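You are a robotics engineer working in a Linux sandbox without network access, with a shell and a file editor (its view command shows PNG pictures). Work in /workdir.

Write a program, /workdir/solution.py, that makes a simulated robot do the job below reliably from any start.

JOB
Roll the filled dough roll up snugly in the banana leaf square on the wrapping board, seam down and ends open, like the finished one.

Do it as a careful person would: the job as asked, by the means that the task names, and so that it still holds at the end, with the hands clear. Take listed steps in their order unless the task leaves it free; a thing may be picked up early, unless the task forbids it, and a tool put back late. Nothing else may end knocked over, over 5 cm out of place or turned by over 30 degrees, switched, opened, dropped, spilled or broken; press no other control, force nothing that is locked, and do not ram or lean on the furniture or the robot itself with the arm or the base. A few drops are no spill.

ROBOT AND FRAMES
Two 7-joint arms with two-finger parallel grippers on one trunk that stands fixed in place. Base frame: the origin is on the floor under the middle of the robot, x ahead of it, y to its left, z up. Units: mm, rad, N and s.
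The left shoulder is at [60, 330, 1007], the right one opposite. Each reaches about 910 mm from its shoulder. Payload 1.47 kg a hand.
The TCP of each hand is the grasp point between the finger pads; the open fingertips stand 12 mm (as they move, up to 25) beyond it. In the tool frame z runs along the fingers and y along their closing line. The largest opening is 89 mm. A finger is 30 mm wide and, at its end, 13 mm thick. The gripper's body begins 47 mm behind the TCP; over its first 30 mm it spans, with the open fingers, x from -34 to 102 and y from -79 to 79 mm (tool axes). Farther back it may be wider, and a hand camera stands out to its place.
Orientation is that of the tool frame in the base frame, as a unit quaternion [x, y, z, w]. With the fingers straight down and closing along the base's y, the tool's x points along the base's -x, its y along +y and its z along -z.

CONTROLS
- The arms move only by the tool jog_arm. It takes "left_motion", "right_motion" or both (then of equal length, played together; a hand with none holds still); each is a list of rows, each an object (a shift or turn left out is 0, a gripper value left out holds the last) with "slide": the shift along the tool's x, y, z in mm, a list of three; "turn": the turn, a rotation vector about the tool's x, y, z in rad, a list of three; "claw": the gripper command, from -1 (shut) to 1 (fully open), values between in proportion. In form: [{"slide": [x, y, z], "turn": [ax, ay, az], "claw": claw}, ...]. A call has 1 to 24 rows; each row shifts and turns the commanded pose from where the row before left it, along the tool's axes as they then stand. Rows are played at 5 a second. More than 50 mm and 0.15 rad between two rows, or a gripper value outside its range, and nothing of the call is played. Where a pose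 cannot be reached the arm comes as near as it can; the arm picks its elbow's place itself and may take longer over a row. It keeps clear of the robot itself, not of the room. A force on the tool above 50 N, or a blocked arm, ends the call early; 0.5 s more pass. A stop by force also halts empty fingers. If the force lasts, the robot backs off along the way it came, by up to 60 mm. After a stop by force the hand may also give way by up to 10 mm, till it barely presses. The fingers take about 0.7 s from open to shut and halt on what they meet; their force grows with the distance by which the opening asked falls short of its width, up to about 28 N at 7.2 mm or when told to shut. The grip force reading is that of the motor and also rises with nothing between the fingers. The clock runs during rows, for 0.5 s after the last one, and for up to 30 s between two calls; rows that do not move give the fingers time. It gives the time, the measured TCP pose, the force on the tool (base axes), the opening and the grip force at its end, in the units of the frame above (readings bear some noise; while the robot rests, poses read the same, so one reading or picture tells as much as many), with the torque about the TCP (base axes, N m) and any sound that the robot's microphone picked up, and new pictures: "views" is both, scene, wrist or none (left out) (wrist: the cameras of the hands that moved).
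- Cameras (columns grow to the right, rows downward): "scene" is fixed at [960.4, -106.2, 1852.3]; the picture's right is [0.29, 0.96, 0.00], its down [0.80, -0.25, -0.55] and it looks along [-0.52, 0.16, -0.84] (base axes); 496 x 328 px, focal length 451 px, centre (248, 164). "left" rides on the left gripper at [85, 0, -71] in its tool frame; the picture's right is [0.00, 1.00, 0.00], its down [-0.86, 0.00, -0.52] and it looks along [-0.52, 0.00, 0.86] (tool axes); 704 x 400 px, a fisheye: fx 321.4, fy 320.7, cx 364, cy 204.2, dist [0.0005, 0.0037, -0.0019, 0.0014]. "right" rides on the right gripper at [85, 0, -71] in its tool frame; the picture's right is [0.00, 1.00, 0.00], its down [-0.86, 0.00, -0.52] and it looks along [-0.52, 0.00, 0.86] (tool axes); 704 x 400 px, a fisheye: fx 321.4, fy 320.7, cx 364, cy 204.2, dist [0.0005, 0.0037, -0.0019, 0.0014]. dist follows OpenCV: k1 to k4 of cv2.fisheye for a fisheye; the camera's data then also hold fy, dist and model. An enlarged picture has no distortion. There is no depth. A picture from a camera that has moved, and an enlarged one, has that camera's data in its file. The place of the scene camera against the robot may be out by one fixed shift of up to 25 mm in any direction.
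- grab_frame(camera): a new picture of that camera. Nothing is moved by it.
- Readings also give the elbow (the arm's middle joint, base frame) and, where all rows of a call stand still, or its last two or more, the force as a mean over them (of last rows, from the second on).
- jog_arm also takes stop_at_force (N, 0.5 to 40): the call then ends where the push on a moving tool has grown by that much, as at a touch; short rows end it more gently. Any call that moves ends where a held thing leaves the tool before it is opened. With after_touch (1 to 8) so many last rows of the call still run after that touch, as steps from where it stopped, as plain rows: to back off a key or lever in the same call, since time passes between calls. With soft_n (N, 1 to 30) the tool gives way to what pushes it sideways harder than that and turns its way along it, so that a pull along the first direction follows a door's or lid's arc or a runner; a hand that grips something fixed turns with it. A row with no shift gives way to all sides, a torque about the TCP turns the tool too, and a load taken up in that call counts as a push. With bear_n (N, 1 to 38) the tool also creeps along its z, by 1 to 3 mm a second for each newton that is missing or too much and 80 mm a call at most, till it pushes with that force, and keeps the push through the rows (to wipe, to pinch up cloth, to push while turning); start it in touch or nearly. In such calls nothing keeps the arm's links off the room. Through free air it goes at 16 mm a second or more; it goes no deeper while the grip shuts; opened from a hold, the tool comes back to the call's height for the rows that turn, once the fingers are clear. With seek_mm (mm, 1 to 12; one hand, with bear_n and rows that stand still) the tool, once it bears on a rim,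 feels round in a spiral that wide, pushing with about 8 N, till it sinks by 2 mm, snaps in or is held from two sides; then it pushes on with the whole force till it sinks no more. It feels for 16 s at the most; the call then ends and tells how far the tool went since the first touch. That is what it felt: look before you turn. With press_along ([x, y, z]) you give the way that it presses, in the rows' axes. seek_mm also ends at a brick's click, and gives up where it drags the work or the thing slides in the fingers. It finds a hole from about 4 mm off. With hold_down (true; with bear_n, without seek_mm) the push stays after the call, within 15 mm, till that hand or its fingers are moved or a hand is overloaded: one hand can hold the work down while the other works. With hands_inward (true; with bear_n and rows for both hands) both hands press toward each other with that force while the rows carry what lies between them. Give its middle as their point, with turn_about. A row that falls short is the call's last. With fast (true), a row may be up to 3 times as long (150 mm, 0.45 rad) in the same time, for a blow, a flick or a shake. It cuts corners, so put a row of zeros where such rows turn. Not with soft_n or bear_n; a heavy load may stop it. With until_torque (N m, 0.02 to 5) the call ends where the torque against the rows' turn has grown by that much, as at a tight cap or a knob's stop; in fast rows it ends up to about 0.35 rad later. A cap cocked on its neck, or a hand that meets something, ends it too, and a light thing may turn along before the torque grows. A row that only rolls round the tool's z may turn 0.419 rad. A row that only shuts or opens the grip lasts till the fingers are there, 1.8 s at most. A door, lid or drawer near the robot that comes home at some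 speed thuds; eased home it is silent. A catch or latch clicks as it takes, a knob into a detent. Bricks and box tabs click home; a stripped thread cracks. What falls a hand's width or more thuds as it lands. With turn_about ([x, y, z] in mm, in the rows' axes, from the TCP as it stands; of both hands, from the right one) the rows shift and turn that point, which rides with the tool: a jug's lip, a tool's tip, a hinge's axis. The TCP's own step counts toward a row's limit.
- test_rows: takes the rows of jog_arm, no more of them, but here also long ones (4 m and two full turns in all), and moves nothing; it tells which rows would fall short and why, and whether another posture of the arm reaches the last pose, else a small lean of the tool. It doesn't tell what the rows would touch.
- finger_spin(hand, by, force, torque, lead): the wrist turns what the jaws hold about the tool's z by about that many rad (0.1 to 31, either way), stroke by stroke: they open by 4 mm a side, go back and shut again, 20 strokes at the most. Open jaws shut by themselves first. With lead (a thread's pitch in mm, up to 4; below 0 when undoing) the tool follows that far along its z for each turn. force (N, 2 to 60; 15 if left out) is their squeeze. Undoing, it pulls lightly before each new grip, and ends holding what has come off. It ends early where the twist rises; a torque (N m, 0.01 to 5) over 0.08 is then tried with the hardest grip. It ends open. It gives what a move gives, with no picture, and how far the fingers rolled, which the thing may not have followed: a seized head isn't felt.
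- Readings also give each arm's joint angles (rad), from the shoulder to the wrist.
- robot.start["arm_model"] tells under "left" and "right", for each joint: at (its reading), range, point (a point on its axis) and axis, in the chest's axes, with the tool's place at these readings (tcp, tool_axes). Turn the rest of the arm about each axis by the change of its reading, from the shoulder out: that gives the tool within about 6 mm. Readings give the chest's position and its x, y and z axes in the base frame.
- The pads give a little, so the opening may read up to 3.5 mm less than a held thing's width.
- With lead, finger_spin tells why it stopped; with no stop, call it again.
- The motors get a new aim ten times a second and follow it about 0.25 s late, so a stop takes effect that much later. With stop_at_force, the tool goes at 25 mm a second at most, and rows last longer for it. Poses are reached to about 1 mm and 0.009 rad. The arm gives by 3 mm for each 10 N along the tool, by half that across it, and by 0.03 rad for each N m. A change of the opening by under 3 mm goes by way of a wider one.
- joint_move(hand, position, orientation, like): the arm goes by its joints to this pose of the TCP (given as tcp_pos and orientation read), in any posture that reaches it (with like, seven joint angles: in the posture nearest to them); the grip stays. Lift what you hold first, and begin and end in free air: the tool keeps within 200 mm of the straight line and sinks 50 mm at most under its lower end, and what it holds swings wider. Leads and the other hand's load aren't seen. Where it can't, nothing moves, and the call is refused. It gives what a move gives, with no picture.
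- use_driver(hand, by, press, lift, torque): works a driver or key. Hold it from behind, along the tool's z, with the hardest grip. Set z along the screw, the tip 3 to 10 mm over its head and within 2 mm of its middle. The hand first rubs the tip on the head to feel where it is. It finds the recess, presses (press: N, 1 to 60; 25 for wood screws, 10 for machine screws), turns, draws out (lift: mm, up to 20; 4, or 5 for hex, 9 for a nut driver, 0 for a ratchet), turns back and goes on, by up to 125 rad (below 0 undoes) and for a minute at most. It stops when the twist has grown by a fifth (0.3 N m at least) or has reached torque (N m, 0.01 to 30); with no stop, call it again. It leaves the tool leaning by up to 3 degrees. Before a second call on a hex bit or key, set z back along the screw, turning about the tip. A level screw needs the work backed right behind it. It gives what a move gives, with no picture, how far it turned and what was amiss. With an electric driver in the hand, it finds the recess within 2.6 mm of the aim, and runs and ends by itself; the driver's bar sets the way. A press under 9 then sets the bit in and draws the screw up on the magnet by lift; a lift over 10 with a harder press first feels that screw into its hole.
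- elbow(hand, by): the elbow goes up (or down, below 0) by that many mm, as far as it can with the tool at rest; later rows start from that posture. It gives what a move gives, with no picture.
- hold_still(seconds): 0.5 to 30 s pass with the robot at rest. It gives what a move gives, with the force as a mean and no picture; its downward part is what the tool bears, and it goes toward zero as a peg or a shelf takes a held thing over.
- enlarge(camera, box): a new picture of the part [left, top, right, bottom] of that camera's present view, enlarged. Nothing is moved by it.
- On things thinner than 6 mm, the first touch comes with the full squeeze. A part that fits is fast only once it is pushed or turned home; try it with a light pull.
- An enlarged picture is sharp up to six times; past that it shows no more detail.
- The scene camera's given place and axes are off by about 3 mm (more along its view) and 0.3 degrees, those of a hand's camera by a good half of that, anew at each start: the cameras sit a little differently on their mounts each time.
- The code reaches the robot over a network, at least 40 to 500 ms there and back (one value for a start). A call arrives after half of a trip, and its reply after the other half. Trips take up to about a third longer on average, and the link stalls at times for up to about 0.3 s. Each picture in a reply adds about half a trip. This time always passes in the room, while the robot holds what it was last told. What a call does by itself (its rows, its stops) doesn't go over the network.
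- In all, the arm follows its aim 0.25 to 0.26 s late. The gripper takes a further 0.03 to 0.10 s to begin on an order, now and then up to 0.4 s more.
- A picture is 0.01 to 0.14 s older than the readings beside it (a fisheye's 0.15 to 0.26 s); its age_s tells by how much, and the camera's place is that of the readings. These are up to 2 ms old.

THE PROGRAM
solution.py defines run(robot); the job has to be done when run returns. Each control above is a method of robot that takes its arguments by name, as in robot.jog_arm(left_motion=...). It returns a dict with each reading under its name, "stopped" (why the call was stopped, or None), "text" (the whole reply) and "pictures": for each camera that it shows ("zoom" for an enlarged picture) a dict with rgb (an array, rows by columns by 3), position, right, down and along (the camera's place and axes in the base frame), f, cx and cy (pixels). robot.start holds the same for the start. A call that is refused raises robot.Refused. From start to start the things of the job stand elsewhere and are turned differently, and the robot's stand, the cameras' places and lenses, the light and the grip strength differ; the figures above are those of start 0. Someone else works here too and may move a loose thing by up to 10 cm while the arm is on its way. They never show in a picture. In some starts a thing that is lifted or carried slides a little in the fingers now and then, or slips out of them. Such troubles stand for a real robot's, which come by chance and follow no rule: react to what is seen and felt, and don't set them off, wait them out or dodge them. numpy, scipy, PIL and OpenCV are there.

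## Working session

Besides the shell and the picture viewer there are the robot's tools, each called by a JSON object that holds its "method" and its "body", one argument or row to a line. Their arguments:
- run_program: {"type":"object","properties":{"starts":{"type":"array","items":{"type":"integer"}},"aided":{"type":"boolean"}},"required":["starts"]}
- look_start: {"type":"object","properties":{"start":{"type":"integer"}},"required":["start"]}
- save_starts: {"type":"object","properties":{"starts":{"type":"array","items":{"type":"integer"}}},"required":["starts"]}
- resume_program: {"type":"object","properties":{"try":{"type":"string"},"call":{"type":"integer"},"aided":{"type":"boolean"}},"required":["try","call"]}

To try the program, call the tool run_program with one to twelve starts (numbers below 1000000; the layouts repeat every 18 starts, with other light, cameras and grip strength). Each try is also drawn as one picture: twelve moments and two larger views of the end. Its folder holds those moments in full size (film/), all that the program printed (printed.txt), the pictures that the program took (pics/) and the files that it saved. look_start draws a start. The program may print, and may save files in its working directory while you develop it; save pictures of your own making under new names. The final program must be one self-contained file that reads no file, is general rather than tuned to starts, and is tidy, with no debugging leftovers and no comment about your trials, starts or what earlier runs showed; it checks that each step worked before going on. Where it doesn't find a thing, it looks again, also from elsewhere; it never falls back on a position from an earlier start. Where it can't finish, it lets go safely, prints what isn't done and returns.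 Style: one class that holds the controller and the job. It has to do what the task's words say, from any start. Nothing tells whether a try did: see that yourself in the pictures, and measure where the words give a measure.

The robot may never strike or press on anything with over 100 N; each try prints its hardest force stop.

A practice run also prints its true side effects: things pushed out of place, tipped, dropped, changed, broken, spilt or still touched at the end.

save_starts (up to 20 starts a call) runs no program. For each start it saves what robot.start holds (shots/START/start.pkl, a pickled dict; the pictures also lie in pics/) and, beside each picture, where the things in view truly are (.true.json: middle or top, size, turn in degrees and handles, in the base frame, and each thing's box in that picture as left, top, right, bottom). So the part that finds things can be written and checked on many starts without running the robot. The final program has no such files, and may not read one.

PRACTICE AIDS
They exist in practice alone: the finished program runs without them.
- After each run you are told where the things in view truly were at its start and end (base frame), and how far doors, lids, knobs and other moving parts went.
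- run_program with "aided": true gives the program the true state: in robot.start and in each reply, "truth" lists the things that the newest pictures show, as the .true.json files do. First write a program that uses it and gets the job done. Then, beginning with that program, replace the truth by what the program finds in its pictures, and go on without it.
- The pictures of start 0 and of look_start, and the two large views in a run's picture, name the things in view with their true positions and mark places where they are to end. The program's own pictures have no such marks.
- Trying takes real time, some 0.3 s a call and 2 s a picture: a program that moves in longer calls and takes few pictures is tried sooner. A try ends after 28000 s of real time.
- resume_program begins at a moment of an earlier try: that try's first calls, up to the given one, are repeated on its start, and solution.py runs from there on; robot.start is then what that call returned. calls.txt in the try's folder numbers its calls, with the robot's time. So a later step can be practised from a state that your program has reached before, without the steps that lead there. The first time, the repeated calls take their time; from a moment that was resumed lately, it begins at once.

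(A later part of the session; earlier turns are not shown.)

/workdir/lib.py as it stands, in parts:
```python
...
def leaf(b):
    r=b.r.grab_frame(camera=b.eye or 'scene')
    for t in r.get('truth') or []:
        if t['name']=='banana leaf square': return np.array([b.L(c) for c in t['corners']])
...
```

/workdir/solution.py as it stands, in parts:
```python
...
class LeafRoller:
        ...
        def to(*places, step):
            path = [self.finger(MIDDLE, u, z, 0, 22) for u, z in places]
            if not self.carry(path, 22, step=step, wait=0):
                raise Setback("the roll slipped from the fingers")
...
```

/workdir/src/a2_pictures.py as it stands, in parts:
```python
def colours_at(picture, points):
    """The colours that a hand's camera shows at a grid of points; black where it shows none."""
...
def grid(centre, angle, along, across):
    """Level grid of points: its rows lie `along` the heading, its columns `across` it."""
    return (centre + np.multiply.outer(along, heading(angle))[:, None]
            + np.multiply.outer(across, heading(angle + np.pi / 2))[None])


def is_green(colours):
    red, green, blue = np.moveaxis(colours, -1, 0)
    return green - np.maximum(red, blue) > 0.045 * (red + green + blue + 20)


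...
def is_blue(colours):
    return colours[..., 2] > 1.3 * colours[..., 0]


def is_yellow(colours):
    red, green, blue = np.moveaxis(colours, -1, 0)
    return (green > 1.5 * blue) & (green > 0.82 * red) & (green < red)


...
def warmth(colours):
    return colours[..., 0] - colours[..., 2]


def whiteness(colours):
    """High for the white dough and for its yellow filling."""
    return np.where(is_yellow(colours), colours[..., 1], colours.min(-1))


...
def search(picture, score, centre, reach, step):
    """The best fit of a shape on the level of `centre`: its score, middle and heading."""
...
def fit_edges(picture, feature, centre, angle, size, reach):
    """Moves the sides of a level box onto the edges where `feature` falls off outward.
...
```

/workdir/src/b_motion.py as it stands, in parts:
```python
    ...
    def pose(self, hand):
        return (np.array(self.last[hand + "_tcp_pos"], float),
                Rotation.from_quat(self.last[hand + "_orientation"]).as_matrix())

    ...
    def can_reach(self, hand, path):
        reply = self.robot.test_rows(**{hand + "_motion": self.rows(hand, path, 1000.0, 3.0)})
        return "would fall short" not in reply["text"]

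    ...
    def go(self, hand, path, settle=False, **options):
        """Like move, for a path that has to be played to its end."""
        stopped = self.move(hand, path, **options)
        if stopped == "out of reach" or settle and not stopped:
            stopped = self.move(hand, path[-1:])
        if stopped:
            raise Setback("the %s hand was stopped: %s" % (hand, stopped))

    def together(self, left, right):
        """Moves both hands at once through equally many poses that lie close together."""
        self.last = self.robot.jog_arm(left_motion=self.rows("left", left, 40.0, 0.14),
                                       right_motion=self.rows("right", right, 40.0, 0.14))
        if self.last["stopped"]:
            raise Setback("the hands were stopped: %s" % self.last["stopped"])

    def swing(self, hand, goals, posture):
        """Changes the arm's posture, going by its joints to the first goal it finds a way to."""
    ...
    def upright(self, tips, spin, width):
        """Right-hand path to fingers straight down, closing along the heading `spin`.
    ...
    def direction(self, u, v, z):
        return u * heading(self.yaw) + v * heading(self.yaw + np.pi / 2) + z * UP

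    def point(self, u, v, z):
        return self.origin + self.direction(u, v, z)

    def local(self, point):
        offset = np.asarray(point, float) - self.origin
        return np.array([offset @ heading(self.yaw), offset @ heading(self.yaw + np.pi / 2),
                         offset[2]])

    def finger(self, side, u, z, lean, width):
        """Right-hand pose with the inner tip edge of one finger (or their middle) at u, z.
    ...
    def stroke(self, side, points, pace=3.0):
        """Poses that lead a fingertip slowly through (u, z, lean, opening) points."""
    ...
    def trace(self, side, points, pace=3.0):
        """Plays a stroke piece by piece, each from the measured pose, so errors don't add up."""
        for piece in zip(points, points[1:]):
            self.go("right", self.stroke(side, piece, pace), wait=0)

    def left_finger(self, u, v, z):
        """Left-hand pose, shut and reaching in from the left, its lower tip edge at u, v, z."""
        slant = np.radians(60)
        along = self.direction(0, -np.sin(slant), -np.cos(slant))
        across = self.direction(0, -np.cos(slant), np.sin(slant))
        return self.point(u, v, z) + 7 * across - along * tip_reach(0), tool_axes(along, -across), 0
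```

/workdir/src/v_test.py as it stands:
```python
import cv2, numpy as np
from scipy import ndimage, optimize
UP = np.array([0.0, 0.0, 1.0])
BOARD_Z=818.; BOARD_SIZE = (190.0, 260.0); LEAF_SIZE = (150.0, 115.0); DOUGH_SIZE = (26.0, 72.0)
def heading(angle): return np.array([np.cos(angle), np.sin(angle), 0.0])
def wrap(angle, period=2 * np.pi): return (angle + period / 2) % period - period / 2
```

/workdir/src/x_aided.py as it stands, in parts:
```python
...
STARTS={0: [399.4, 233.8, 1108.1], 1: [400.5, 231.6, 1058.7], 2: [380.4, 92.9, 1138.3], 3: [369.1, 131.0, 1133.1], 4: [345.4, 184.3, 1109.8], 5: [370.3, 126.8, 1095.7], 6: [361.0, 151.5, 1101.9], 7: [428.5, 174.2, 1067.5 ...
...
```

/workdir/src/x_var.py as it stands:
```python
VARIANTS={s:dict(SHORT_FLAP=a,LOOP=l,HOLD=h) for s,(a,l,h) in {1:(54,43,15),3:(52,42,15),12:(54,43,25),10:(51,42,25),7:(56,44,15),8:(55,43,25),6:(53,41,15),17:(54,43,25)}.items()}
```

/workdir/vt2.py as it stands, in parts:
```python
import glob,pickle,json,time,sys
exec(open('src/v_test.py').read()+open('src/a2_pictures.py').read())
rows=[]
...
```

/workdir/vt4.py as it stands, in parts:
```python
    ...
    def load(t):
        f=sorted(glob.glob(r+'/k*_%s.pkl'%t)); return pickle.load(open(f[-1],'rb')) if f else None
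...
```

```bash
cd /workdir; python3 - <<'E'
s=open('src/a2_pictures.py').read()
s=s.replace('''    return np.where(is_yellow(colours), colours[..., 1], colours.min(-1))
''','''    white = colours.min(-1) + np.minimum(warmth(colours), 0)
    return np.where(is_yellow(colours), colours[..., 1], np.maximum(white, 0.5 * colours.min(-1)))
''')
open('src/a2_pictures.py','w').write(s)
E
python3 vt4.py | cut -c1-130 | awk 'NR>16 && /start12|start6|start7|start8/' | grep 053; python3 vt1.py; python3 vt2.py | sort | uniq -c | grep "D\|no d"
```

```text
053_start12/k01_dough.pkl 1.95 813.0 [-1.2 -0.8] 0.4 [28.1 71.9] [1. 1. 1. 1. 1. 1.]
053_start12/k02_dough.pkl 1.30 813.0 [-0.3  2.3] -0.1 [25.5 73.2] [1.  1.  0.9 1.  1.  1. ]
053_start6/k01_dough.pkl 1.13 808.0 [-0.2 -0.1] -0.6 [26.8 71. ] [0. 0. 0. 0. 0. 0.]
053_start6/k02_dough.pkl 1.19 808.0 [-0.4  0.3] -0.5 [24.9 72.2] [0. 0. 0. 0. 0. 0.]
053_start7/k01_dough.pkl 1.94 813.0 [ 0.9 -1.1] 0.2 [26.  72.1] [1.  1.  1.  0.6 0.  0. ]
053_start7/k02_dough.pkl 2.16 813.0 [ 0.9 -1.1] -0.2 [25.4 73.6] [1. 1. 1. 1. 0. 0.]
053_start7/k04_dough.pkl 2.24 815.0 [ 0.9 -0.8] 0.0 [25.5 72.8] [1.  1.  1.  0.5 0.  0. ]
053_start7/k05_dough.pkl 1.73 815.0 [ 1.2 -0.6] -0.2 [25.1 72.9] [1. 1. 1. 1. 0. 0.]
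053_start7/k07_dough.pkl 1.00 817.0 [ 1.  -3.1] -0.6 [18.3 72.9] [1.  1.  1.  0.4 0.  0. ]
053_start7/k08_dough.pkl 1.05 817.0 [ 0.8 -1.7] -0.5 [19.7 75.2] [1. 1. 1. 1. 0. 0.]
053_start7/k10_dough.pkl 1.55 813.0 [ 1.  -1.2] 0.0 [25.8 73.4] [1.  1.  1.  1.  0.2 0. ]
053_start7/k11_dough.pkl 1.49 813.0 [ 0.6 -0.6] -0.1 [25.5 72.9] [1.  1.  1.  1.  0.4 0. ]
053_start7/k14_dough.pkl 1.12 826.0 [ 0.5 -2. ] 0.1 [25.4 73. ] [0. 0. 0. 0. 0. 0.]
053_start7/k15_dough.pkl 1.08 826.0 [ 0.5 -1.7] 0.2 [25.5 73.6] [0. 0. 0. 0. 0. 0.]
053_start8/k01_dough.pkl 2.50 813.0 [ 1.4 -0.8] -1.5 [24.4 71.2] [0. 0. 1. 1. 1. 1.]
053_start8/k02_dough.pkl 2.18 813.0 [-0.4 -0.6] -0.2 [24.9 72.7] [0. 0. 1. 1. 1. 1.]
053_start8/k05_dough.pkl 1.97 827.0 [-0.1 -0.5] -0.4 [25.  71.6] [0. 0. 0. 0. 0. 0.]
053_start8/k06_dough.pkl 2.11 827.0 [-0.  -0.6] -0.5 [25.  71.5] [0. 0. 0. 0. 0. 0.]
0 L 0.76 [-4.6 -1.2] B 0.44 [-9.4 -6. ] D 1.79 [-1.   2.3] 2nd 0.38 [1012.  221.  813.]
1 L 0.56 [-3.8 -0.4] B 0.39 [-14.  -6.] D 1.83 [0.8 1.9] 2nd 0.52 [997. 189. 813.]
2 L 0.81 [-3.1 -1.4] B 0.44 [-13.6  -6.2] D 1.15 [-5.5  2.4] 2nd 0.27 [998. 224. 813.]
3 L 0.77 [ 1.1 -1.2] B 0.38 [-9.3 -6.1] D 1.48 [-0.3  4. ] 2nd 0.43 [ 805. -167.  813.]
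4 L 0.85 [ 1.7 -3.1] B 0.45 [-8.8 -8.9] D 0.91 [ 1.6 -4.8] 2nd 0.42 [722. 191. 813.]
5 L 0.86 [-0.   0.6] B 0.41 None D 1.03 [ 0.5 -4. ] 2nd 0.48 [ 802. -239.  813.]
6 L 0.85 [-1.6 -2.4] B 0.41 [-9.3 -4.4] D 0.97 [-0.8 -3.2] 2nd 0.55 [ 765. -205.  813.]
7 L 0.89 [-0.3  1.1] B 0.46 [-4.8 -3.9] D 1.72 [-0.5  2.1] 2nd 0.46 [ 768. -204.  813.]
8 L 0.89 [-3.9 -2.1] B 0.49 [-2.9 -1.4] D 1.49 [-3.2 -1.1] 2nd 0.39 [743. 245. 813.]
9 L 0.83 [-2.8  0.9] B 0.42 [-7.6 -3.9] D 1.32 [0.5 2.9] 2nd 0.50 [ 771. -274.  813.]
10 L 0.89 [-0.1 -1.4] B 0.50 [-3.1 -1.4] D 2.10 [ 0.3 -0.5] 2nd 0.36 [ 437. -330.  813.]
11 L 0.87 [-2.6 -0.7] B 0.40 [-10.3  -2.7] D 2.11 [-1.3  0.4] 2nd 0.51 [ 762. -203.  813.]
12 L 0.83 [-3.2 -1.1] B 0.37 [-7.8 -7.1] D 2.27 [-2.8 -0.9] 2nd 0.46 [ 731. -171.  813.]
13 L 0.87 [-2.7 -0.1] B 0.42 [-10.3  -1.6] D 1.73 [-1.  1.] 2nd 0.48 [ 762. -274.  813.]
14 L 0.72 [-8.3 -2. ] B 0.33 None D 1.10 [-5.5 -8.1] 2nd 0.41 [ 796. -169.  813.]
15 L 0.74 [-0.1 -5. ] B 0.33 [-7.7 -7.5] D 1.30 [-0.1 -4.4] 2nd 0.53 [ 765. -278.  813.]
16 L 0.88 [-0.   2.8] B 0.30 [-7.7  0.8] D 2.07 [-1.7  4.8] 2nd 0.46 [ 728. -167.  813.]
17 L 0.87 [1.  0.1] B 0.50 [-1.  -1.9] D 1.69 [1.7 0.1] 2nd 0.42 [ 697. -134.  813.]
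      1 Da mean -0.32 sd 0.32 min -1.03 max 0.41
      1 Dl mean 73.21 sd 1.05 min 67.69 max 73.93
      1 Ds mean 1.81 sd 0.20 min 1.14 max 2.01
      1 Du mean 0.03 sd 0.67 min -0.81 max 2.80
      1 Dv mean -1.00 sd 0.64 min -4.22 max -0.27
      1 Dw mean 26.78 sd 0.64 min 24.43 max 28.51
      1 no dough 0.14
      1 no dough 0.16
      5 no dough 0.17
      3 no dough 0.19
      1 no dough 0.2
      1 no dough 0.21
      1 no dough 0.43
      1 no dough 0.44
      1 no dough 0.45
      1 no dough 0.47
```

```bash
cd /workdir; grep -l "t 208.6" runs/05*/printed.txt | while read f; do echo $f; tail -8 $f | cut -c1-250; done; grep -H "held thing left" runs/0[345]*/printed.txt | sed 's/stopped in row//; s/(right hand).*one//; s/runs.//; s/.printed.txt//' | awk '{print $1,$3,$5,$6,$NF}' | sort -t_ -k2 | column -c 200; python3 - <<'E'
import glob,json,numpy as np
for s in range(18):
    T={}
    for f in glob.glob('shots/%d/pics/*.true.json'%s):
        j=json.load(open(f)); j=j if isinstance(j,list) else [v for v in j.values() if isinstance(v,list)][0]
        for t in j: T[t['name'],tuple(t['centre'])]=t
    g=lambda n:[np.array(t['centre']) for (k,_),t in T.items() if k==n][0]
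    d=g('filled dough roll'); l=g('banana leaf square'); out=[]
    for (k,_),t in T.items():
        top=t['centre'][2]+t['size'][2]/2
        if top>835:
            c=np.array(t['centre']); m=min(np.linalg.norm((d+(l-d)*x-c)[:2]) for x in np.linspace(0,1,30))-max(t['size'][:2])/2
            if m<130: out.append('%s %d top %d'%(k[:14],m,top))
    print(s,out)
E
```

```text
runs/051_start12/printed.txt
kept     t129 (-20 -61 -1) (86 -60 11) (-20 54 -1) (87 54 10) top 28 | D [72.2  1.   9. ] y1 t5 | tip [-2.4 -7.4 59.8] w 69.4 Fz 0.5 -0.1
taken    t160 (23 -60 63) (86 -61 10) (23 55 62) (87 54 10) top 63 | D [72.2  1.   9. ] y1 t3 | tip [36.2 -7.6  8. ] w 39.1 Fz -0.2 0.6
   z 16.011910318905507
let      t178 (50 -60 8) (125 -60 14) (49 54 9) (126 54 20) top 21 | D [74.4  1.6  9. ] y2 t5 | tip [67.5 -7.  16.8] w 79.6 Fz -0.5 0.1
   left z 18.1 [0.4, -0.3, 1.3]
   hold? False 22 22.3 0.1 stopped in row 3 (right hand): the held thing left the tool; the commanded pose is now the measured one t 208.6
SETBACK the roll slipped from the fingers
fail     t208 (40 -57 16) (110 -65 9) (37 56 6) (121 50 14) top 27 | D [75.2  5.1  9. ] y-4 t2 | tip [50.3 -7.9 43.2] w 22.3 Fz 0.4 0.3bash: column: command not found
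Traceback (most recent call last):
  File "<stdin>", line 10, in <module>
KeyError: 'size'
```

```bash
cd /workdir; grep -H "held thing left" runs/0[2345]*/printed.txt | sed 's/stopped in row//; s/(right hand).*one//; s/runs.//; s/.printed.txt//' | awk '{print $1,$3,$5,$6,$NF}' | sort -t_ -k2 | paste - - - ; python3 - <<'E'
import glob,json,numpy as np
for s in range(18):
    T={}
    for f in glob.glob('shots/%d/pics/*.true.json'%s):
        j=json.load(open(f)); j=j if isinstance(j,list) else [v for v in j.values() if isinstance(v,list)][0]
        for t in j: T[t['name'],tuple(t['centre'])]=t
    g=lambda n:[np.array(t['centre']) for (k,_),t in T.items() if k==n][0]
    d=g('filled dough roll'); l=g('banana leaf square'); out=[]
    for (k,_),t in T.items():
        if 'size' not in t: continue
        top=t['centre'][2]+t['size'][2]/2
        if top>835:
            c=np.array(t['centre']); m=min(np.linalg.norm((d+(l-d)*x-c)[:2]) for x in np.linspace(0,1,30))-max(t['size'][:2])/2
            if m<150: out.append('%s %d top %d'%(k[:14],m,top))
    print(s,out)
E
```

```text
048_start0: False 22.2 0.0 21.9	047_start0: False 22.2 0.0 84.6	046_start0: False 23.4 0.2 183.8
053_start10: False 22.0 0.2 19.5	048_start10: False 22.5 0.1 155.5	045_start10: False 27.1 0.6 233.2
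049_start10: True 24.8 9.0 105.8	051_start12: False 21.3 0.1 26.3	049_start12: False 22.2 0.0 23.0
051_start12: False 22.3 0.1 208.6	045_start13: False 22.1 0.0 24.7	053_start17: False 21.9 0.1 20.8
052_start17: False 22.2 0.0 22.3	048_start17: False 22.3 0.1 20.0	046_start17: False 27.7 0.1 152.5
028_start17:STOP (right the held comma	032_start17:STOP (right the held comma	048_start1: False 24.8 0.1 207.2
046_start1:SETBACK right was stopped: 4	048_start6: False 21.6 0.0 48.3	040_start6: True 25.1 9.2 79.6
047_start6:SETBACK right was stopped: 1	048_start7: False 21.3 0.1 187.7	052_start7: False 21.5 0.1 21.2
050_start7: True 24.8 9.8 100.7		
0 ['starch tub lid 117 top 903', 'starch tub 122 top 900', 'steel mixing b 128 top 890']
1 []
2 []
3 ['starch tub lid 142 top 903']
4 ['starch tub lid 124 top 903', 'steel mixing b 111 top 890']
5 []
6 ['starch tub lid 141 top 903', 'starch tub 145 top 900']
7 ['starch tub lid 127 top 903', 'starch tub 131 top 900']
8 ['starch tub lid 122 top 903', 'starch tub 127 top 900']
9 ['starch tub lid 116 top 903', 'steel mixing b 101 top 890', 'starch tub 121 top 900']
10 []
11 ['starch tub lid 122 top 903', 'steel mixing b 144 top 890', 'starch tub 126 top 900']
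12 ['starch tub lid 144 top 903', 'starch tub 148 top 900']
13 []
14 ['starch tub lid 136 top 903', 'starch tub 140 top 900']
15 []
16 ['starch tub lid 98 top 903', 'steel mixing b 94 top 890', 'starch tub 102 top 900']
17 []
```

```bash
cd /workdir; cp -r src xp/src_053; cat > src/a_head.py <<'E'
"""Rolls the filled dough roll up in the banana leaf square, seam down and ends open.

The work is described in the board's frame: u runs from the board's near edge away from
the robot, v along that edge to the left, z up from the board's top.

1. The dough is laid across the leaf, and the leaf is slid till it overhangs the near edge.
2. The short flap is scooped up and held against the dough, and both are turned half round.
3. The short flap is laid over the dough; the left hand keeps it down.
4. The long flap is scooped up, rolled over the short one and drawn tight.
5. The roll is lifted a little and set down on the free end, which its weight then holds.
"""
import cv2
import numpy as np
from scipy import ndimage, optimize
from scipy.spatial.transform import Rotation

UP = np.array([0.0, 0.0, 1.0])
COUNTER_Z, SAUCER_Z, BOARD_Z = 800.0, 804.5, 818.0
BOARD_SIZE = (190.0, 260.0)
LEAF_SIZE = (150.0, 115.0)
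LEAF_RIM = 1.2         # the leaf's brown rim, which lies outside its green
DOUGH_SIZE = (26.0, 72.0)
DOUGH_MIDDLE = 8.5     # height of the dough's middle over what it lies on
SHORT_FLAP = 56.0      # leaf between its near edge and the middle of the dough
OVERHANG = 20.0        # leaf beyond the board's edge, for a finger to get under
ASIDE = -8.0           # the right hand works this far off the middle, to leave the left room
GRIP = 22.0            # the opening that holds the dough without crushing it
NEAR, MIDDLE, FAR = -1, 0, 1
AHEAD = np.array([550.0, 0.0, BOARD_Z])
RIGHT_SHOULDER = np.array([60.0, -330.0, 1007.0])
LOOKOUTS = ((450, -100, 1100), (400, 120, 1100), (480, -300, 1100))
LEFT_REST = np.array([330.0, 520.0, 1150.0])
LEFT_WAYS = ((130, 100), (170, 140), (220, 200), (280, 160), (150, 220))
LEFT_POSTURE = (0.2, 0.2, 0.25, 2.5, -0.5, -0.7, -1.4)
RIGHT_POSTURE = (0.5, 0.0, 0.0, 1.9, 0.0, 1.4, -1.5)
WRIST_OVER = (1.0, -0.3, 0.0, 2.9, 1.6, -0.9, 0.9)


class Setback(Exception):
    """A step did not come out as it should."""


def unit(vector):
    return np.asarray(vector, float) / np.linalg.norm(vector)


def heading(angle):
    return np.array([np.cos(angle), np.sin(angle), 0.0])


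def wrap(angle, period=2 * np.pi):
    return (angle + period / 2) % period - period / 2


def nearest(angle, to):
    """Of the two headings of a line, the one nearer to the heading `to`."""
    return to + wrap(angle - to, np.pi)


def at_height(point, z):
    return np.array([point[0], point[1], z])


def tool_axes(along, closing):
    """Orientation with the fingers pointing `along` and closing on the line `closing`."""
    z = unit(along)
    y = unit(closing - z * (closing @ z))
    return np.column_stack([np.cross(y, z), y, z])


def tip_reach(width):
    """How far the fingertips stand beyond the TCP at this opening."""
    return np.sqrt(55.0 ** 2 - (width / 2 - 9.0) ** 2) - 29.0


E
python3 - <<'E'
s=open('/workdir/src/b_motion.py').read()
s='''class LeafRoller:
    def __init__(self, robot):
        self.robot = robot
        self.last = robot.start
        self.rest_axes = self.pose("left")[1]
        self.rest_posture = None
        self.left_at_work = False
        self.spin = np.pi / 2          # heading of the right hand's closing line, unwrapped
        self.turned = False            # right hand half a turn round, camera on its right
        self.aside = 0.0               # the v at which the right hand works
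        self.camera_error = np.zeros(3)
        self.origin = self.yaw = None  # the board's frame
        self.leaf = None               # middle of the leaf's near edge, heading of its length
        self.dough = None              # where the dough was last seen

'''+s.lstrip('\n').join(['','']) if False else s
head='''class LeafRoller:
    def __init__(self, robot):
        self.robot = robot
        self.last = robot.start
        self.rest_axes = self.pose("left")[1]
        self.rest_posture = None
        self.left_at_work = False
        self.spin = np.pi / 2          # heading of the right hand's closing line, unwrapped
        self.turned = False            # right hand half a turn round, camera on its right
        self.aside = 0.0               # the v at which the right hand works
        self.camera_error = np.zeros(3)
        self.origin = self.yaw = None  # the board's frame
        self.leaf = None               # middle of the leaf's near edge, heading of its length
        self.dough = None              # where the dough was last seen

'''
open('/workdir/src/b_motion.py','w').write(head+s.lstrip('\n').rstrip('\n')+'\n\n')
E
cat > src/c_vision.py <<'E'
    # ------------------------------------------------------------------ looking

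    def picture(self, hand="right"):
        picture = dict(self.robot.grab_frame(camera=hand)["pictures"][hand])
        if hand == "right":
            picture["position"] = picture["position"] + self.pose(hand)[1] @ self.camera_error
        return picture

    def look_from(self, tips, spin, width=89):
        self.go("right", self.upright(np.array(tips, float), spin, width), wait=2)
        return self.picture()

    def wide_views(self):
        """Pictures of the whole counter: from where the hand is, then from other places."""
        here = self.pose("right")[0]
        yield self.look_from(at_height(here, max(here[2], 1050)), self.spin)
        for place in LOOKOUTS:
            yield self.look_from(place, self.spin)

    def find_leaf(self):
        """Finds the leaf roughly, and the dough too if the same picture shows it."""
        for picture in self.wide_views():
            score, centre, angle = search(picture, leaf_score, AHEAD, 450, 4)
            if score > 0.45:
                away = centre - RIGHT_SHOULDER
                if self.yaw is None:
                    self.yaw = nearest(angle, np.arctan2(away[1], away[0]))
                angle = nearest(angle, self.yaw)
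                self.leaf = (centre - LEAF_SIZE[0] / 2 * heading(angle), angle)
                self.see_dough(picture, AHEAD, 520)
                return
        raise Setback("the leaf is not to be seen")

    def leaf_middle(self):
        edge, angle = self.leaf
        return edge + LEAF_SIZE[0] / 2 * heading(angle)

    def see_leaf(self, picture):
        """Measures the leaf near its last place; tells whether it is there."""
        score, centre, angle = search(picture, leaf_score, self.leaf_middle(), 150, 3)
        if score < 0.4:
            return False
        centre, angle, size = fit_edges(picture, greenness, centre, nearest(angle, self.yaw),
                                        LEAF_SIZE, 10)
        self.leaf = (centre - (size[0] / 2 + LEAF_RIM) * heading(angle), angle)
        return True

    def see_board(self, picture):
        score, centre, angle = search(picture, board_score, self.leaf_middle(), 150, 4)
        if score < 0.25:
            return False
        centre, self.yaw, _ = fit_edges(picture, warmth, centre, nearest(angle, self.yaw),
                                        BOARD_SIZE, 10)
        self.origin = centre - BOARD_SIZE[0] / 2 * heading(self.yaw)
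        return True

    def level_under(self, picture, centre, angle):
        """The height of what the dough lies on: the board, the saucer or the counter."""
        if self.origin is not None:
            u, v, _ = self.local(centre)
            if 0 < u < BOARD_SIZE[0] and abs(v) < BOARD_SIZE[1] / 2:
                return BOARD_Z
        beside = grid(centre, angle, [-19, 19], np.arange(-15, 16))
        return SAUCER_Z if is_blue(colours_at(picture, beside)).mean() > 0.55 else COUNTER_Z

    def see_dough(self, picture, around, reach):
        """The dough's middle and the heading across it, or None if it isn't within reach."""
        score, centre, angle = search(picture, dough_score, at_height(around, BOARD_Z), reach,
                                      2 if reach < 200 else 3)
        if score < 0.6:
            return None
        ray = centre - picture["position"]
        height = self.level_under(picture, centre, angle) + DOUGH_MIDDLE
        centre = centre + ray * (height - centre[2]) / ray[2]
        self.dough, angle, _ = fit_edges(picture, whiteness, centre, angle, DOUGH_SIZE, 6)
        return self.dough, angle

    def survey(self):
        """Measures board and leaf from above; gives the dough's pose if it lies near them."""
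        self.turned, self.aside = False, 0.0
        for _ in range(5):
            above = self.leaf_middle() - 15 * heading(self.yaw) + UP * 100
            picture = self.look_from(above, self.yaw)
            before = self.leaf_middle()
            if not (self.see_leaf(picture) and self.see_board(picture)):
                self.find_leaf()
            elif np.linalg.norm(self.leaf_middle() - before) < 25:
                return self.see_dough(picture, self.leaf_middle(), 130)
        raise Setback("the leaf and the board are not to be seen")

    def calibrate(self):
        """Sees the leaf from two opposite sides; the camera is off by half the difference."""
        for _ in range(3):
            above = self.leaf_middle() + UP * 100
            sightings = [self.leaf_middle() for spin in (self.yaw - np.pi, self.yaw)
                         if self.see_leaf(self.look_from(above, spin))]
            if len(sightings) == 2 and np.linalg.norm(sightings[0] - sightings[1]) < 10:
                self.camera_error = self.pose("right")[1].T @ (sightings[0] - sightings[1]) / 2
                return

    def locate_dough(self):
        """Two close looks that agree give the dough's middle, a spin for it and a picture."""
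        views = self.wide_views()
        while True:
            if self.dough is not None:
                above = at_height(self.dough, BOARD_Z + 70)
                seen = self.see_dough(self.look_from(above, self.spin, 70), above, 130)
                if seen:
                    above = at_height(self.dough, BOARD_Z + 70)
                    picture = self.look_from(above, self.easy_spin(seen[1]), 70)
                    seen = self.see_dough(picture, above, 20)
                if seen:
                    return seen[0], nearest(seen[1], self.spin), picture
            self.dough = None
            picture = next(views, None)
            if picture is None:
                raise Setback("the dough is not to be seen")
            self.see_dough(picture, AHEAD, 520)

    def dough_on_leaf(self, u):
        """The u of the dough, which lies open on the leaf near the given u."""
        centre, _, size = fit_edges(self.picture(), bareness, self.point(u, 0, DOUGH_MIDDLE),
                                    self.yaw, DOUGH_SIZE, 9)
        if not 20 < size[0] < 32:
            raise Setback("the dough does not lie where it was put down")
        return self.local(centre)[0]

    def overhanging_edge(self):
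        """The u of the edge of the leaf that stands out over the board."""
        centre, _, size = fit_edges(self.picture(), greenness, self.point(25 - OVERHANG, 0, 0),
                                    self.yaw, (50, LEAF_SIZE[1]), 10)
        return self.local(centre)[0] - size[0] / 2 - LEAF_RIM

    def see_roll(self):
        """The u of the middle of the rolled leaf, and its greatest width."""
        us = np.arange(-40.0, BOARD_SIZE[0])
        points = grid(self.point(0, 0, 12), self.yaw, us, np.arange(-45.0, 46.0))
        green = ndimage.binary_opening(is_green(colours_at(self.picture(), points)),
                                       np.ones((3, 3)))
        if not green.any(0).all():
            raise Setback("the roll does not lie where it was put down")
        near, far = us[green.argmax(0)], us[::-1][green[::-1].argmax(0)]
        return np.median(near + far) / 2, (far - near).max()

E
cat > src/d_job.py <<'E'
    # ------------------------------------------------------------------ laying out

    def holding(self):
        return (self.last["right_grip_width"] > GRIP + 1.0
                and self.last["right_gripper_force"] > 2.5)

    def carry(self, path, **options):
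        """Moves with something in the right hand; tells whether it is still there."""
        for goal in path:
            for _ in range(3):
                stopped = self.move("right", [goal], **options)
                if not self.holding():
                    return False
                if not stopped:
                    break
            else:
                raise Setback("the right hand was stopped: %s" % stopped)
        return True

    def easy_spin(self, angle):
        """Of the two headings of a closing line, the one that suits the right wrist."""
        return nearest(angle, self.yaw - np.radians(50))

    def clear_of_rim(self, centre, spin, picture):
        """Nudges a dough off the saucer's rim, where a finger has no room; tells if it had to."""
        sides = grid(centre - UP * 5, spin, [-36, 36], np.arange(-15, 16))
        blue = is_blue(colours_at(picture, sides)).mean(1) > 0.5
        if abs(centre[2] - DOUGH_MIDDLE - SAUCER_Z) > 1 or blue[0] == blue[1]:
            return False
        inward = 26 * heading(spin) * (1 if blue[1] else -1)
        self.go("right", self.upright(centre + UP * 16, spin, 44), step=20, settle=True)
        self.go("right", self.upright(centre + UP * 4, spin, 44)
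                + self.upright(centre + UP * 4 + inward, spin, 44), step=4)
        self.go("right", self.upright(centre + UP * 40 + 0.8 * inward, spin, 44), step=12)
        return True

    def pick_dough(self):
        centre, spin, picture = self.locate_dough()
        if self.clear_of_rim(centre, spin, picture):
            centre, spin, _ = self.locate_dough()
        self.go("right", self.upright(centre + UP * 16, spin, 44), step=20, settle=True)
        self.go("right", self.upright(centre - UP * 3, spin, 44), step=5)
        self.go("right", self.upright(centre - UP * 3, spin, 30)
                + self.upright(centre - UP * 3, spin, GRIP), wait=2)
        lifted = self.upright(at_height(centre, BOARD_Z + 40), spin, GRIP)
        return self.holding() and self.carry(lifted, step=15)

    def over_place(self, height, width):
        """Path to the dough's place on the leaf."""
        edge, angle = self.leaf
        return self.upright(edge + SHORT_FLAP * heading(angle) + UP * height,
                            self.easy_spin(angle), width)

    def lay_dough(self):
        """Brings the dough to its place on the leaf; tells whether it got there in the hand."""
        for _ in range(3):
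            before = self.leaf[0]
            if not self.carry(self.over_place(40, GRIP), step=25):
                return False
            self.see_leaf(self.picture())
            if np.linalg.norm(self.leaf[0] - before) < 10:
                break
        if not self.carry(self.over_place(16, GRIP), step=10):
            return False
        self.move("right", self.over_place(5.5, GRIP), step=3)
        self.go("right", self.over_place(5.5, 36), wait=2)
        self.go("right", self.over_place(45, 36), step=15)
        return True

    def slide_leaf(self, edge_u, flap):
        """Two fingertips draw the leaf square to the board, with its near edge at edge_u.

        They press beside the dough, which lies `flap` from that edge.
        """
        edge, angle = self.leaf
        reach = flap + 40 if flap < 80 else flap - 40
        start = edge + reach * heading(angle)
        goal = self.point(reach + edge_u, np.clip(self.local(edge)[1], -15, 15), 0)
        self.go("right", self.upright(start + UP * 45, angle - np.pi / 2, 60), step=30)
        self.go("right", self.upright(start + UP * 6, self.spin, 60), step=15, settle=True)
        if not self.move("right", self.upright(start - UP * 5, self.spin, 60), step=1,
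                         stop_at_force=2):
            raise Setback("the fingertips did not find the board")
        goal[2] = self.pose("right")[0][2] - tip_reach(60)
        self.go("right", self.upright(goal, self.yaw - np.pi / 2, 60), step=4, turn=0.05,
                bear_n=2.5)
        self.go("right", self.upright(goal + UP * 45, self.spin, 60), step=10)
        self.leaf = (at_height(goal, BOARD_Z) - reach * heading(self.yaw), self.yaw)

    def lay_out(self):
        """Ends with the dough across the overhanging leaf; gives the dough's u."""
        for _ in range(14):
            dough = self.survey()
            edge, angle = self.leaf
            edge_u, edge_v, _ = self.local(edge)
            overhangs = edge_u < -5
            slack = 1.0 if overhangs else 0.0
            flap, in_place = SHORT_FLAP, False
            if dough:
                offset = dough[0] - edge
                flap, aside = offset @ heading(angle), offset @ heading(angle + np.pi / 2)
                skew = np.degrees(wrap(dough[1] - angle, np.pi))
                in_place = (abs(flap - SHORT_FLAP) < 2 + slack and abs(aside) < 4 + slack
                            and abs(skew) < 3 + slack)
            if not in_place:
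                if overhangs:
                    self.slide_leaf(20, flap)      # without the dough's weight it would slip off
                elif not (self.pick_dough() and self.lay_dough()):
                    print("The dough is not in the hand; looking for it again.")
                    position, axes = self.pose("right")
                    self.go("right", [(position + UP * 50, axes, 44)], step=20)
            elif (abs(edge_u + OVERHANG) > 3 or abs(edge_v) > 30
                  or abs(angle - self.yaw) > np.radians(1.5)):
                self.slide_leaf(-OVERHANG, flap)
            else:
                self.origin = self.point(0, self.local(dough[0])[1], 0)
                return self.local(dough[0])[0]
        raise Setback("the dough and the leaf could not be laid out")

    # ------------------------------------------------------------------ rolling
    # In these steps c is the u of the dough's middle.

    def scoop(self, width):
        """Puts the near finger under the overhanging flap and lifts it over the board's edge."""
        self.go("right", [self.finger(NEAR, -35, 60, 40, width),
                          self.finger(NEAR, -33, 10, 55, width)], step=20)
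        self.go("right", [self.finger(NEAR, -31, -8.5, 55, width)], step=6, settle=True)
        self.trace(NEAR, [(-31, -8.5, 55, width), (-6, -8.5, 55, width), (-4, 7, 55, width)])

    def half_turn(self, u, z):
        """Path that turns the right hand, and what it holds, round on the spot."""
        self.turned = True
        return self.upright(self.point(u, 0, z), self.yaw - np.pi, GRIP)

    def raise_short_flap(self, c):
        """Holds the short flap against the dough and turns both; gives the dough's new u."""
        self.scoop(70)
        self.trace(NEAR, [(-4, 7, 55, 70), (c - 21, 9, 55, 70), (c - 17, 6.5, 30, 60),
                          (c - 15, 5, 0, 45), (c - 13.5, 5, 0, 27), (c - 11, 5, 0, 22.5)])
        if not self.holding():
            raise Setback("the fingers missed the dough")
        goal = LEAF_SIZE[0] - SHORT_FLAP - OVERHANG
        held = (self.carry([self.finger(MIDDLE, c, 7, 0, GRIP),
                            self.finger(MIDDLE, goal - 20, 7, 0, GRIP)], step=8)
                and self.carry(self.half_turn(goal - 20, 7))
                and self.carry([self.finger(MIDDLE, goal, 7, 0, GRIP)], step=6))
        if not held:
            raise Setback("the dough slipped from the fingers")
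        self.move("right", [self.finger(MIDDLE, goal, 5, 0, GRIP)])
        return goal

    def fold_short_flap(self, c):
        """Lays the short flap over the dough and leaves the left hand keeping it there.

        Gives the dough's u and the flap's length.
        """
        self.go("right", self.stroke(FAR, [(c + 11, 5, 0, GRIP), (c + 15, 5, 0, 40),
                                           (c + 17, 6, 0, 70)]))
        c = self.dough_on_leaf(c)
        self.go("right", self.stroke(FAR, [(c + 18, 6, 0, 70), (c + 19, 17, 0, 70)]), wait=0)
        self.aside = ASIDE
        self.go("right", [self.finger(FAR, c + 19, 19, 0, 70)], step=4, wait=0)
        self.trace(FAR, [(c + 19, 19, 0, 70), (c + 13, 24, 0, 70), (c + 3, 23, 0, 70),
                         (c - 5, 20.5, 0, 70)])
        self.bring_left(c + 10)
        self.lower_left(c + 10, 19, 19.5)
        self.go("right", [self.finger(FAR, c - 4, 60, 0, 70)], step=10, wait=2)
        return c, LEAF_SIZE[0] - (c - self.overhanging_edge())

    def lower_left(self, u, v, z):
        """Lowers the left fingertips onto the leaf, to keep it down without pressing."""
        self.go("left", [self.left_finger(u, v, 45)], step=15, settle=True)
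        self.go("left", [self.left_finger(u, v, z + 4)], step=5)
        self.go("left", [self.left_finger(u, v, z)], step=1.5, settle=True)

    def roll_long_flap(self, c, short_flap):
        """Rolls the long flap over the short one, while the left hand gives way to it."""
        self.aside = 0.0
        self.go("right", [self.finger(NEAR, -35, 90, 10, 80)])
        if not self.can_reach("right", [self.finger(NEAR, -33, 10, 55, 80),
                                        self.finger(NEAR, -31, -8.5, 55, 80)]):
            self.swing("right", [self.finger(NEAR, -35, 90, 40, 80)], WRIST_OVER)
        self.scoop(80)
        more = np.clip(short_flap - 58, -1, 4) / 6     # a longer short flap needs a wider arc
        self.trace(NEAR, [(-4, 7, 55, 80), (c - 42 - 6 * more, 9, 55, 80),
                          (c - 33 - 5 * more, 19, 45, 80),
                          (c - 23 - 3 * more, 25.5 + 1.5 * more, 30, 80),
                          (c - 15 - more, 25 + more, 20, 80), (c - 10, 21.5, 20, 80)])
        passes = np.linspace((c - 10, 21.5, 20, c + 10, 22), (c + 3, 20, 15, c + 21, 44), 7)[1:]
        self.together([self.left_finger(u, v, 19.5) for *_, u, v in passes],
                      [self.finger(NEAR, u, z, lean, 80) for u, z, lean, *_ in passes])
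        self.go("left", [self.left_finger(c + 23, 64, 24), self.left_finger(c + 25, 95, 50)],
                step=12)

    def grip_roll(self, c):
        """While the left hand keeps the top down, the right one wraps the far side and grips."""
        self.go("left", [self.left_finger(c, 80, 60)], step=20, wait=0)
        self.lower_left(c, 27, 18.5)
        self.go("right", [self.finger(NEAR, c + 3, 45, 10, 80),
                          self.finger(FAR, c + 23, 40, 0, 50)], step=10)
        self.go("right", [self.finger(FAR, c + 23, 22, 0, 50)], step=6, settle=True)
        self.move("right", self.stroke(FAR, [(c + 23, 22, 0, 50), (c + 22, 15, 0, 50),
                                             (c + 19, 9.5, 0, 44), (c + 14.5, 6.5, 0, 32),
                                             (c + 11, 6, 0, GRIP)]))
        if not self.holding():
            raise Setback("the fingers missed the roll")
        self.go("left", [self.left_finger(c, 30, 24), self.left_finger(c, 130, 100)], step=45,
                wait=0)

    def set_on_seam(self, c):
        """The board's edge sweeps the free end under the roll, which is then set down on it."""
        for places, step in ((((c, 45), (-50, 45), (-48, 24)), 25), (((-28, 13), (-12, 10)), 6),
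                             (((15, 9), (50, 8), (53, 6)), 9)):
            path = [self.finger(MIDDLE, u, z, 0, GRIP) for u, z in places]
            if not self.carry(path, step=step, wait=0):
                raise Setback("the roll slipped from the fingers")
        self.go("right", [self.finger(MIDDLE, 53, 6, 0, 30), self.finger(MIDDLE, 53, 6, 0, 46)],
                wait=2)
        self.go("right", [self.finger(MIDDLE, 53, 70, 0, 46)], step=12)
        self.rest_left()

    def closed_roll(self):
        """The u of the roll, if no end of the leaf stands away from it."""
        c, width = self.see_roll()
        if width > 45:
            raise Setback("the roll has come open")
        return c

    def press_flat(self, c):
        """Smooths down the hump that the grip has left in the top of the roll."""
        self.go("right", [self.finger(MIDDLE, c, 45, 0, 6)], step=10, settle=True)
        self.move("right", [self.finger(MIDDLE, c, 17, 0, 6)], step=1.5, wait=0, stop_at_force=1.5)
        self.last = self.robot.hold_still(seconds=25)
        self.go("right", [self.finger(MIDDLE, c, 70, 0, 6), self.finger(MIDDLE, c, 70, 0, 60)],
                step=8)
        self.last = self.robot.hold_still(seconds=5)

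    def bring_left(self, u):
        self.go("left", [self.pose("left") + (0,)])
        self.swing("left", [self.left_finger(u, v, z) for v, z in LEFT_WAYS], LEFT_POSTURE)
        self.left_at_work = True
        self.go("left", [self.left_finger(u, 130, 100)], step=25, wait=0)

    def rest_left(self):
        if self.left_at_work:
            u = self.local(self.pose("left")[0])[0]
            self.go("left", [self.left_finger(u, 130, 100)], step=20)
            self.swing("left", [(LEFT_REST, self.rest_axes, 0)], self.rest_posture)
            self.left_at_work = False

    # ------------------------------------------------------------------ the job

    def hover(self):
        """Brings the right arm over the leaf, in the posture that the work begins from."""
        above = self.upright(self.leaf_middle() + UP * 190, self.yaw, 89)
        self.swing("right", above[-1:], RIGHT_POSTURE)

    def get_ready(self):
        self.go("left", [(LEFT_REST, self.rest_axes, None)])
        self.rest_posture = self.last["left_joint angles"]
        self.find_leaf()
        self.hover()
        self.calibrate()

    def roll_up(self):
        c = self.lay_out()
        c = self.raise_short_flap(c)
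        c, short_flap = self.fold_short_flap(c)
        self.roll_long_flap(c, short_flap)
        self.grip_roll(c + 1)
        self.set_on_seam(c + 1)
        self.press_flat(self.closed_roll())
        self.closed_roll()

    def let_go(self):
        """Puts down what the right hand holds and takes both hands clear."""
        if self.holding():
            position, axes = self.pose("right")
            u, v, z = self.local(position)
            if z > 15 + tip_reach(GRIP):
                self.move("right", [(self.point(50, 0, z), axes, GRIP)], step=15)
            position, axes = self.pose("right")
            self.move("right", [(at_height(position, BOARD_Z + 5.5 + tip_reach(GRIP)), axes, GRIP)],
                      step=3, stop_at_force=3)
        width = max(self.last["right_grip_width"], 46)
        position, axes = self.pose("right")
        self.move("right", [(position, axes, width)], wait=3)
        if self.local(position)[2] < 0:
            self.move("right", [(position - self.direction(30, 0, 0), axes, width)], step=6)
        position = self.pose("right")[0]
        self.move("right", [(position + UP * 60, axes, width)], step=8)
        self.rest_left()
        self.move("right", [(at_height(position, BOARD_Z + 170), axes, width)], step=25)

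    def work(self):
        trouble = None
        for attempt in range(3):
            try:
                if attempt:
                    print("Beginning anew: %s." % trouble)
                if self.origin is None:
                    self.get_ready()
                else:
                    self.hover()
                self.roll_up()
                position, axes = self.pose("right")
                self.move("right", [(position + UP * 100, axes, None)])
                print("The roll lies closed on the board, seam down.")
                return
            except (Setback, self.robot.Refused) as setback:
                trouble = setback
                self.let_go()
        print("The dough is not rolled up in the leaf: %s." % trouble)


def run(robot):
    LeafRoller(robot).work()
E
cat > src/x_dev.py <<'E'


import pickle, sys
from PIL import Image
class Dev(LeafRoller):
    k=0; side=False; T={}
    def picture(self,hand='right'):
        r=self.robot.grab_frame(camera=hand); self.T={t['name']:t for t in r.get('truth') or []}
        p=dict(r['pictures'][hand])
        if hand=='right': p['position']=p['position']+self.pose(hand)[1]@self.camera_error
        tag=self.tag or sys._getframe(1).f_code.co_name
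        if tag=='look_from': tag=sys._getframe(2).f_code.co_name.strip('<>')
        pickle.dump(dict(pic=p,truth=self.T,origin=self.origin,yaw=self.yaw,tcp=self.pose('right'),c=self.c),open('k%02d_%s.pkl'%(self.k,tag),'wb')); self.k+=1; self.tag=None
        return p
    tag=None; c=None
    def holding(self):
        h=super().holding()
        if (not h or self.last['stopped']) and sys._getframe(1).f_code.co_name!='let_go': print('   hold?',h,self.last['right_grip_width'],self.last['right_gripper_force'],str(self.last['stopped'])[:60],'t',self.last['clock'])
        return h
    def move(self,hand,path,**k):
        r=super().move(hand,path,**k)
        if r=='out of reach': print('   REACH',hand,(self.pose(hand)[0]-path[-1][0]).round(),self.last[hand+'_joint angles'],sys._getframe(2).f_code.co_name)
        return r
    def state(self):
        t=self.T.get('banana leaf square'); d=self.T.get('filled dough roll'); s=''
        if t: s+=' '.join('(%.0f %.0f %.0f)'%tuple(p) for p in sorted([self.local(c) for c in t['corners']],key=lambda p:(p[1]>0,p[0])))+' top %d'%(t['top_z']-818)
        if d: s+=' D %s y%d t%d'%(self.local(d['centre']).round(1),np.degrees(wrap(np.radians(d['yaw']+90)-self.yaw,np.pi)).round(),d['tilt'])
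        return s
    def note(self,tag,hand='right',quiet=False):
        self.tag=tag; self.picture(hand)
        if not quiet: print('%-6s t%3d'%(tag,self.last['clock']),self.state(),flush=True)
    def calibrate(self):
        super().calibrate(); print('cal',self.camera_error.round(1))
    def survey(self):
        r=super().survey(); b=self.T.get('wrapping board'); d=self.T.get('filled dough roll')
        if r:
            e,a=self.leaf; o=r[0]-e
            print('survey edge',self.local(e)[:2].round(1),'%.1f flap %.1f v %.1f skew %.1f'%(np.degrees(a-self.yaw),o@heading(a),o@heading(a+np.pi/2),np.degrees(wrap(r[1]-a,np.pi))),'err',(self.local(b['centre'])[0]-95).round(1) if b else '',(self.local(r[0])-self.local(d['centre']))[:2].round(1) if d else '')
        return r
    def clear_of_rim(self,*a):
        r=super().clear_of_rim(*a)
        if r: print('nudged')
        return r
    def fold_short_flap(self,c):
        r=super().fold_short_flap(c); self.c=r[0]; print('kept c %.1f A %.1f'%r,self.state()); return r
    def roll_long_flap(self,c,A):
        super().roll_long_flap(c,A); self.note('left','left',True); self.note('let')
        if globals().get('ABORT') and not getattr(self,'aborted',0): self.aborted=1; raise Setback('trial abort')
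    def see_roll(self):
        r=super().see_roll(); print('roll t%d c %.1f w %d'%(self.last['clock'],*r),self.state())
        if self.side: self.snap('roll',r[0]+3)
        return r
    def bring_left(self,u):
        p,R=self.pose('left'); self.go('left',[(p+UP*110*self.side,R,0)]); self.side=False; super().bring_left(u)
    def rest_left(self):
        if sys._getframe(1).f_code.co_name!='set_on_seam':
            if self.side:
                p,R=self.pose('left'); self.go('left',[(p+UP*110,R,0)]); self.side=False; self.swing("left", [(LEFT_REST, self.rest_axes, 0)], self.rest_posture)
            return super().rest_left()
        u=self.local(self.pose('left')[0])[0]
        self.go("left", [self.left_finger(u, 130, 100)], step=20); self.watch(); self.left_at_work=False
    def watch(self):
        R=tool_axes(self.direction(0,-np.cos(.6),-np.sin(.6)),self.direction(1,0,0)); p=self.point(60,290,30)-R@np.array([85,0,-71.])
        try:
            self.swing('left',[(p+UP*100,R,0)],(0.134,-0.492,0.185,2.883,-1.185,-0.487,-2.215)); self.go('left',[(p,R,89)],step=25,wait=3); self.side=True
            self.eye=self.robot.grab_frame(camera='left')['pictures']['left']
        except Exception as e: print('no side view',e)
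    def snap(self,tag,u=85,z=22,rad=55):
        cam=self.eye; d=self.point(u,0,z)-cam['position']; x,y,zz=d@cam['right'],d@cam['down'],d@cam['along']; r=np.hypot(x,y)+1e-9; t=np.arctan2(r,zz)
        px,py=cam['cx']+cam['f']*t*x/r,cam['cy']+cam['f']*t*y/r; R=rad*cam['f']/np.linalg.norm(d)
        pic=self.robot.enlarge(camera='left',box=[int(px-R),int(py-.7*R),int(px+R),int(py+.7*R)])['pictures']['zoom']
        Image.fromarray(np.ascontiguousarray(pic['rgb'][::-1,::-1])).save('s%02d_%s.png'%(self.k,tag))
E
grep '^STARTS' src/x_aided.py >> src/x_dev.py
cat >> src/x_dev.py <<'E'
def run(robot):
    n=min(STARTS,key=lambda k:np.linalg.norm(np.array(STARTS[k])-robot.start['left_tcp_pos'])); globals().update(VARIANTS.get(n,{})); print('variant',VARIANTS.get(n))
    Dev(robot).work()
E
cat > build.sh <<'E'
#!/bin/bash
cd /workdir; cat src/a_head.py src/a2_pictures.py src/b_motion.py src/c_vision.py src/d_job.py > solution.py
[ "$1" = dev ] && cat src/x_dev.py src/x_var.py >> solution.py
python3 -c "import solution"
E
echo 'VARIANTS={4:dict(ABORT=1),9:dict(ABORT=1,SHORT_FLAP=48),13:dict(ABORT=1,SHORT_FLAP=48)}' > src/x_var.py
./build.sh dev; awk 'length>100' solution.py | head -3 | cut -c1-120; grep -n "^def colours_at" -B4 solution.py; grep -n "^class LeafRoller" -B4 solution.py
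```

```text
        pickle.dump(dict(pic=p,truth=self.T,origin=self.origin,yaw=self.yaw,tcp=self.pose('right'),c=self.c),open('k%02d
        if (not h or self.last['stopped']) and sys._getframe(1).f_code.co_name!='let_go': print('   hold?',h,self.last['
        if r=='out of reach': print('   REACH',hand,(self.pose(hand)[0]-path[-1][0]).round(),self.last[hand+'_joint angl
72-    """How far the fingertips stand beyond the TCP at this opening."""
73-    return np.sqrt(55.0 ** 2 - (width / 2 - 9.0) ** 2) - 29.0
74-
75-
76:def colours_at(picture, points):
214-        angle += turn
215-    return centre, angle, 2 * half
216-
217-
218:class LeafRoller:
```

```bash
cd /workdir; python3 - <<'E'
s=open('src/d_job.py').read()
s=s.replace('''        if self.local(position)[2] < 0:
            self.move("right", [(position - self.direction(30, 0, 0), axes, width)], step=6)
        position = self.pose("right")[0]
''','')
open('src/d_job.py','w').write(s)
E
./build.sh dev
```

```text
(no output)
```

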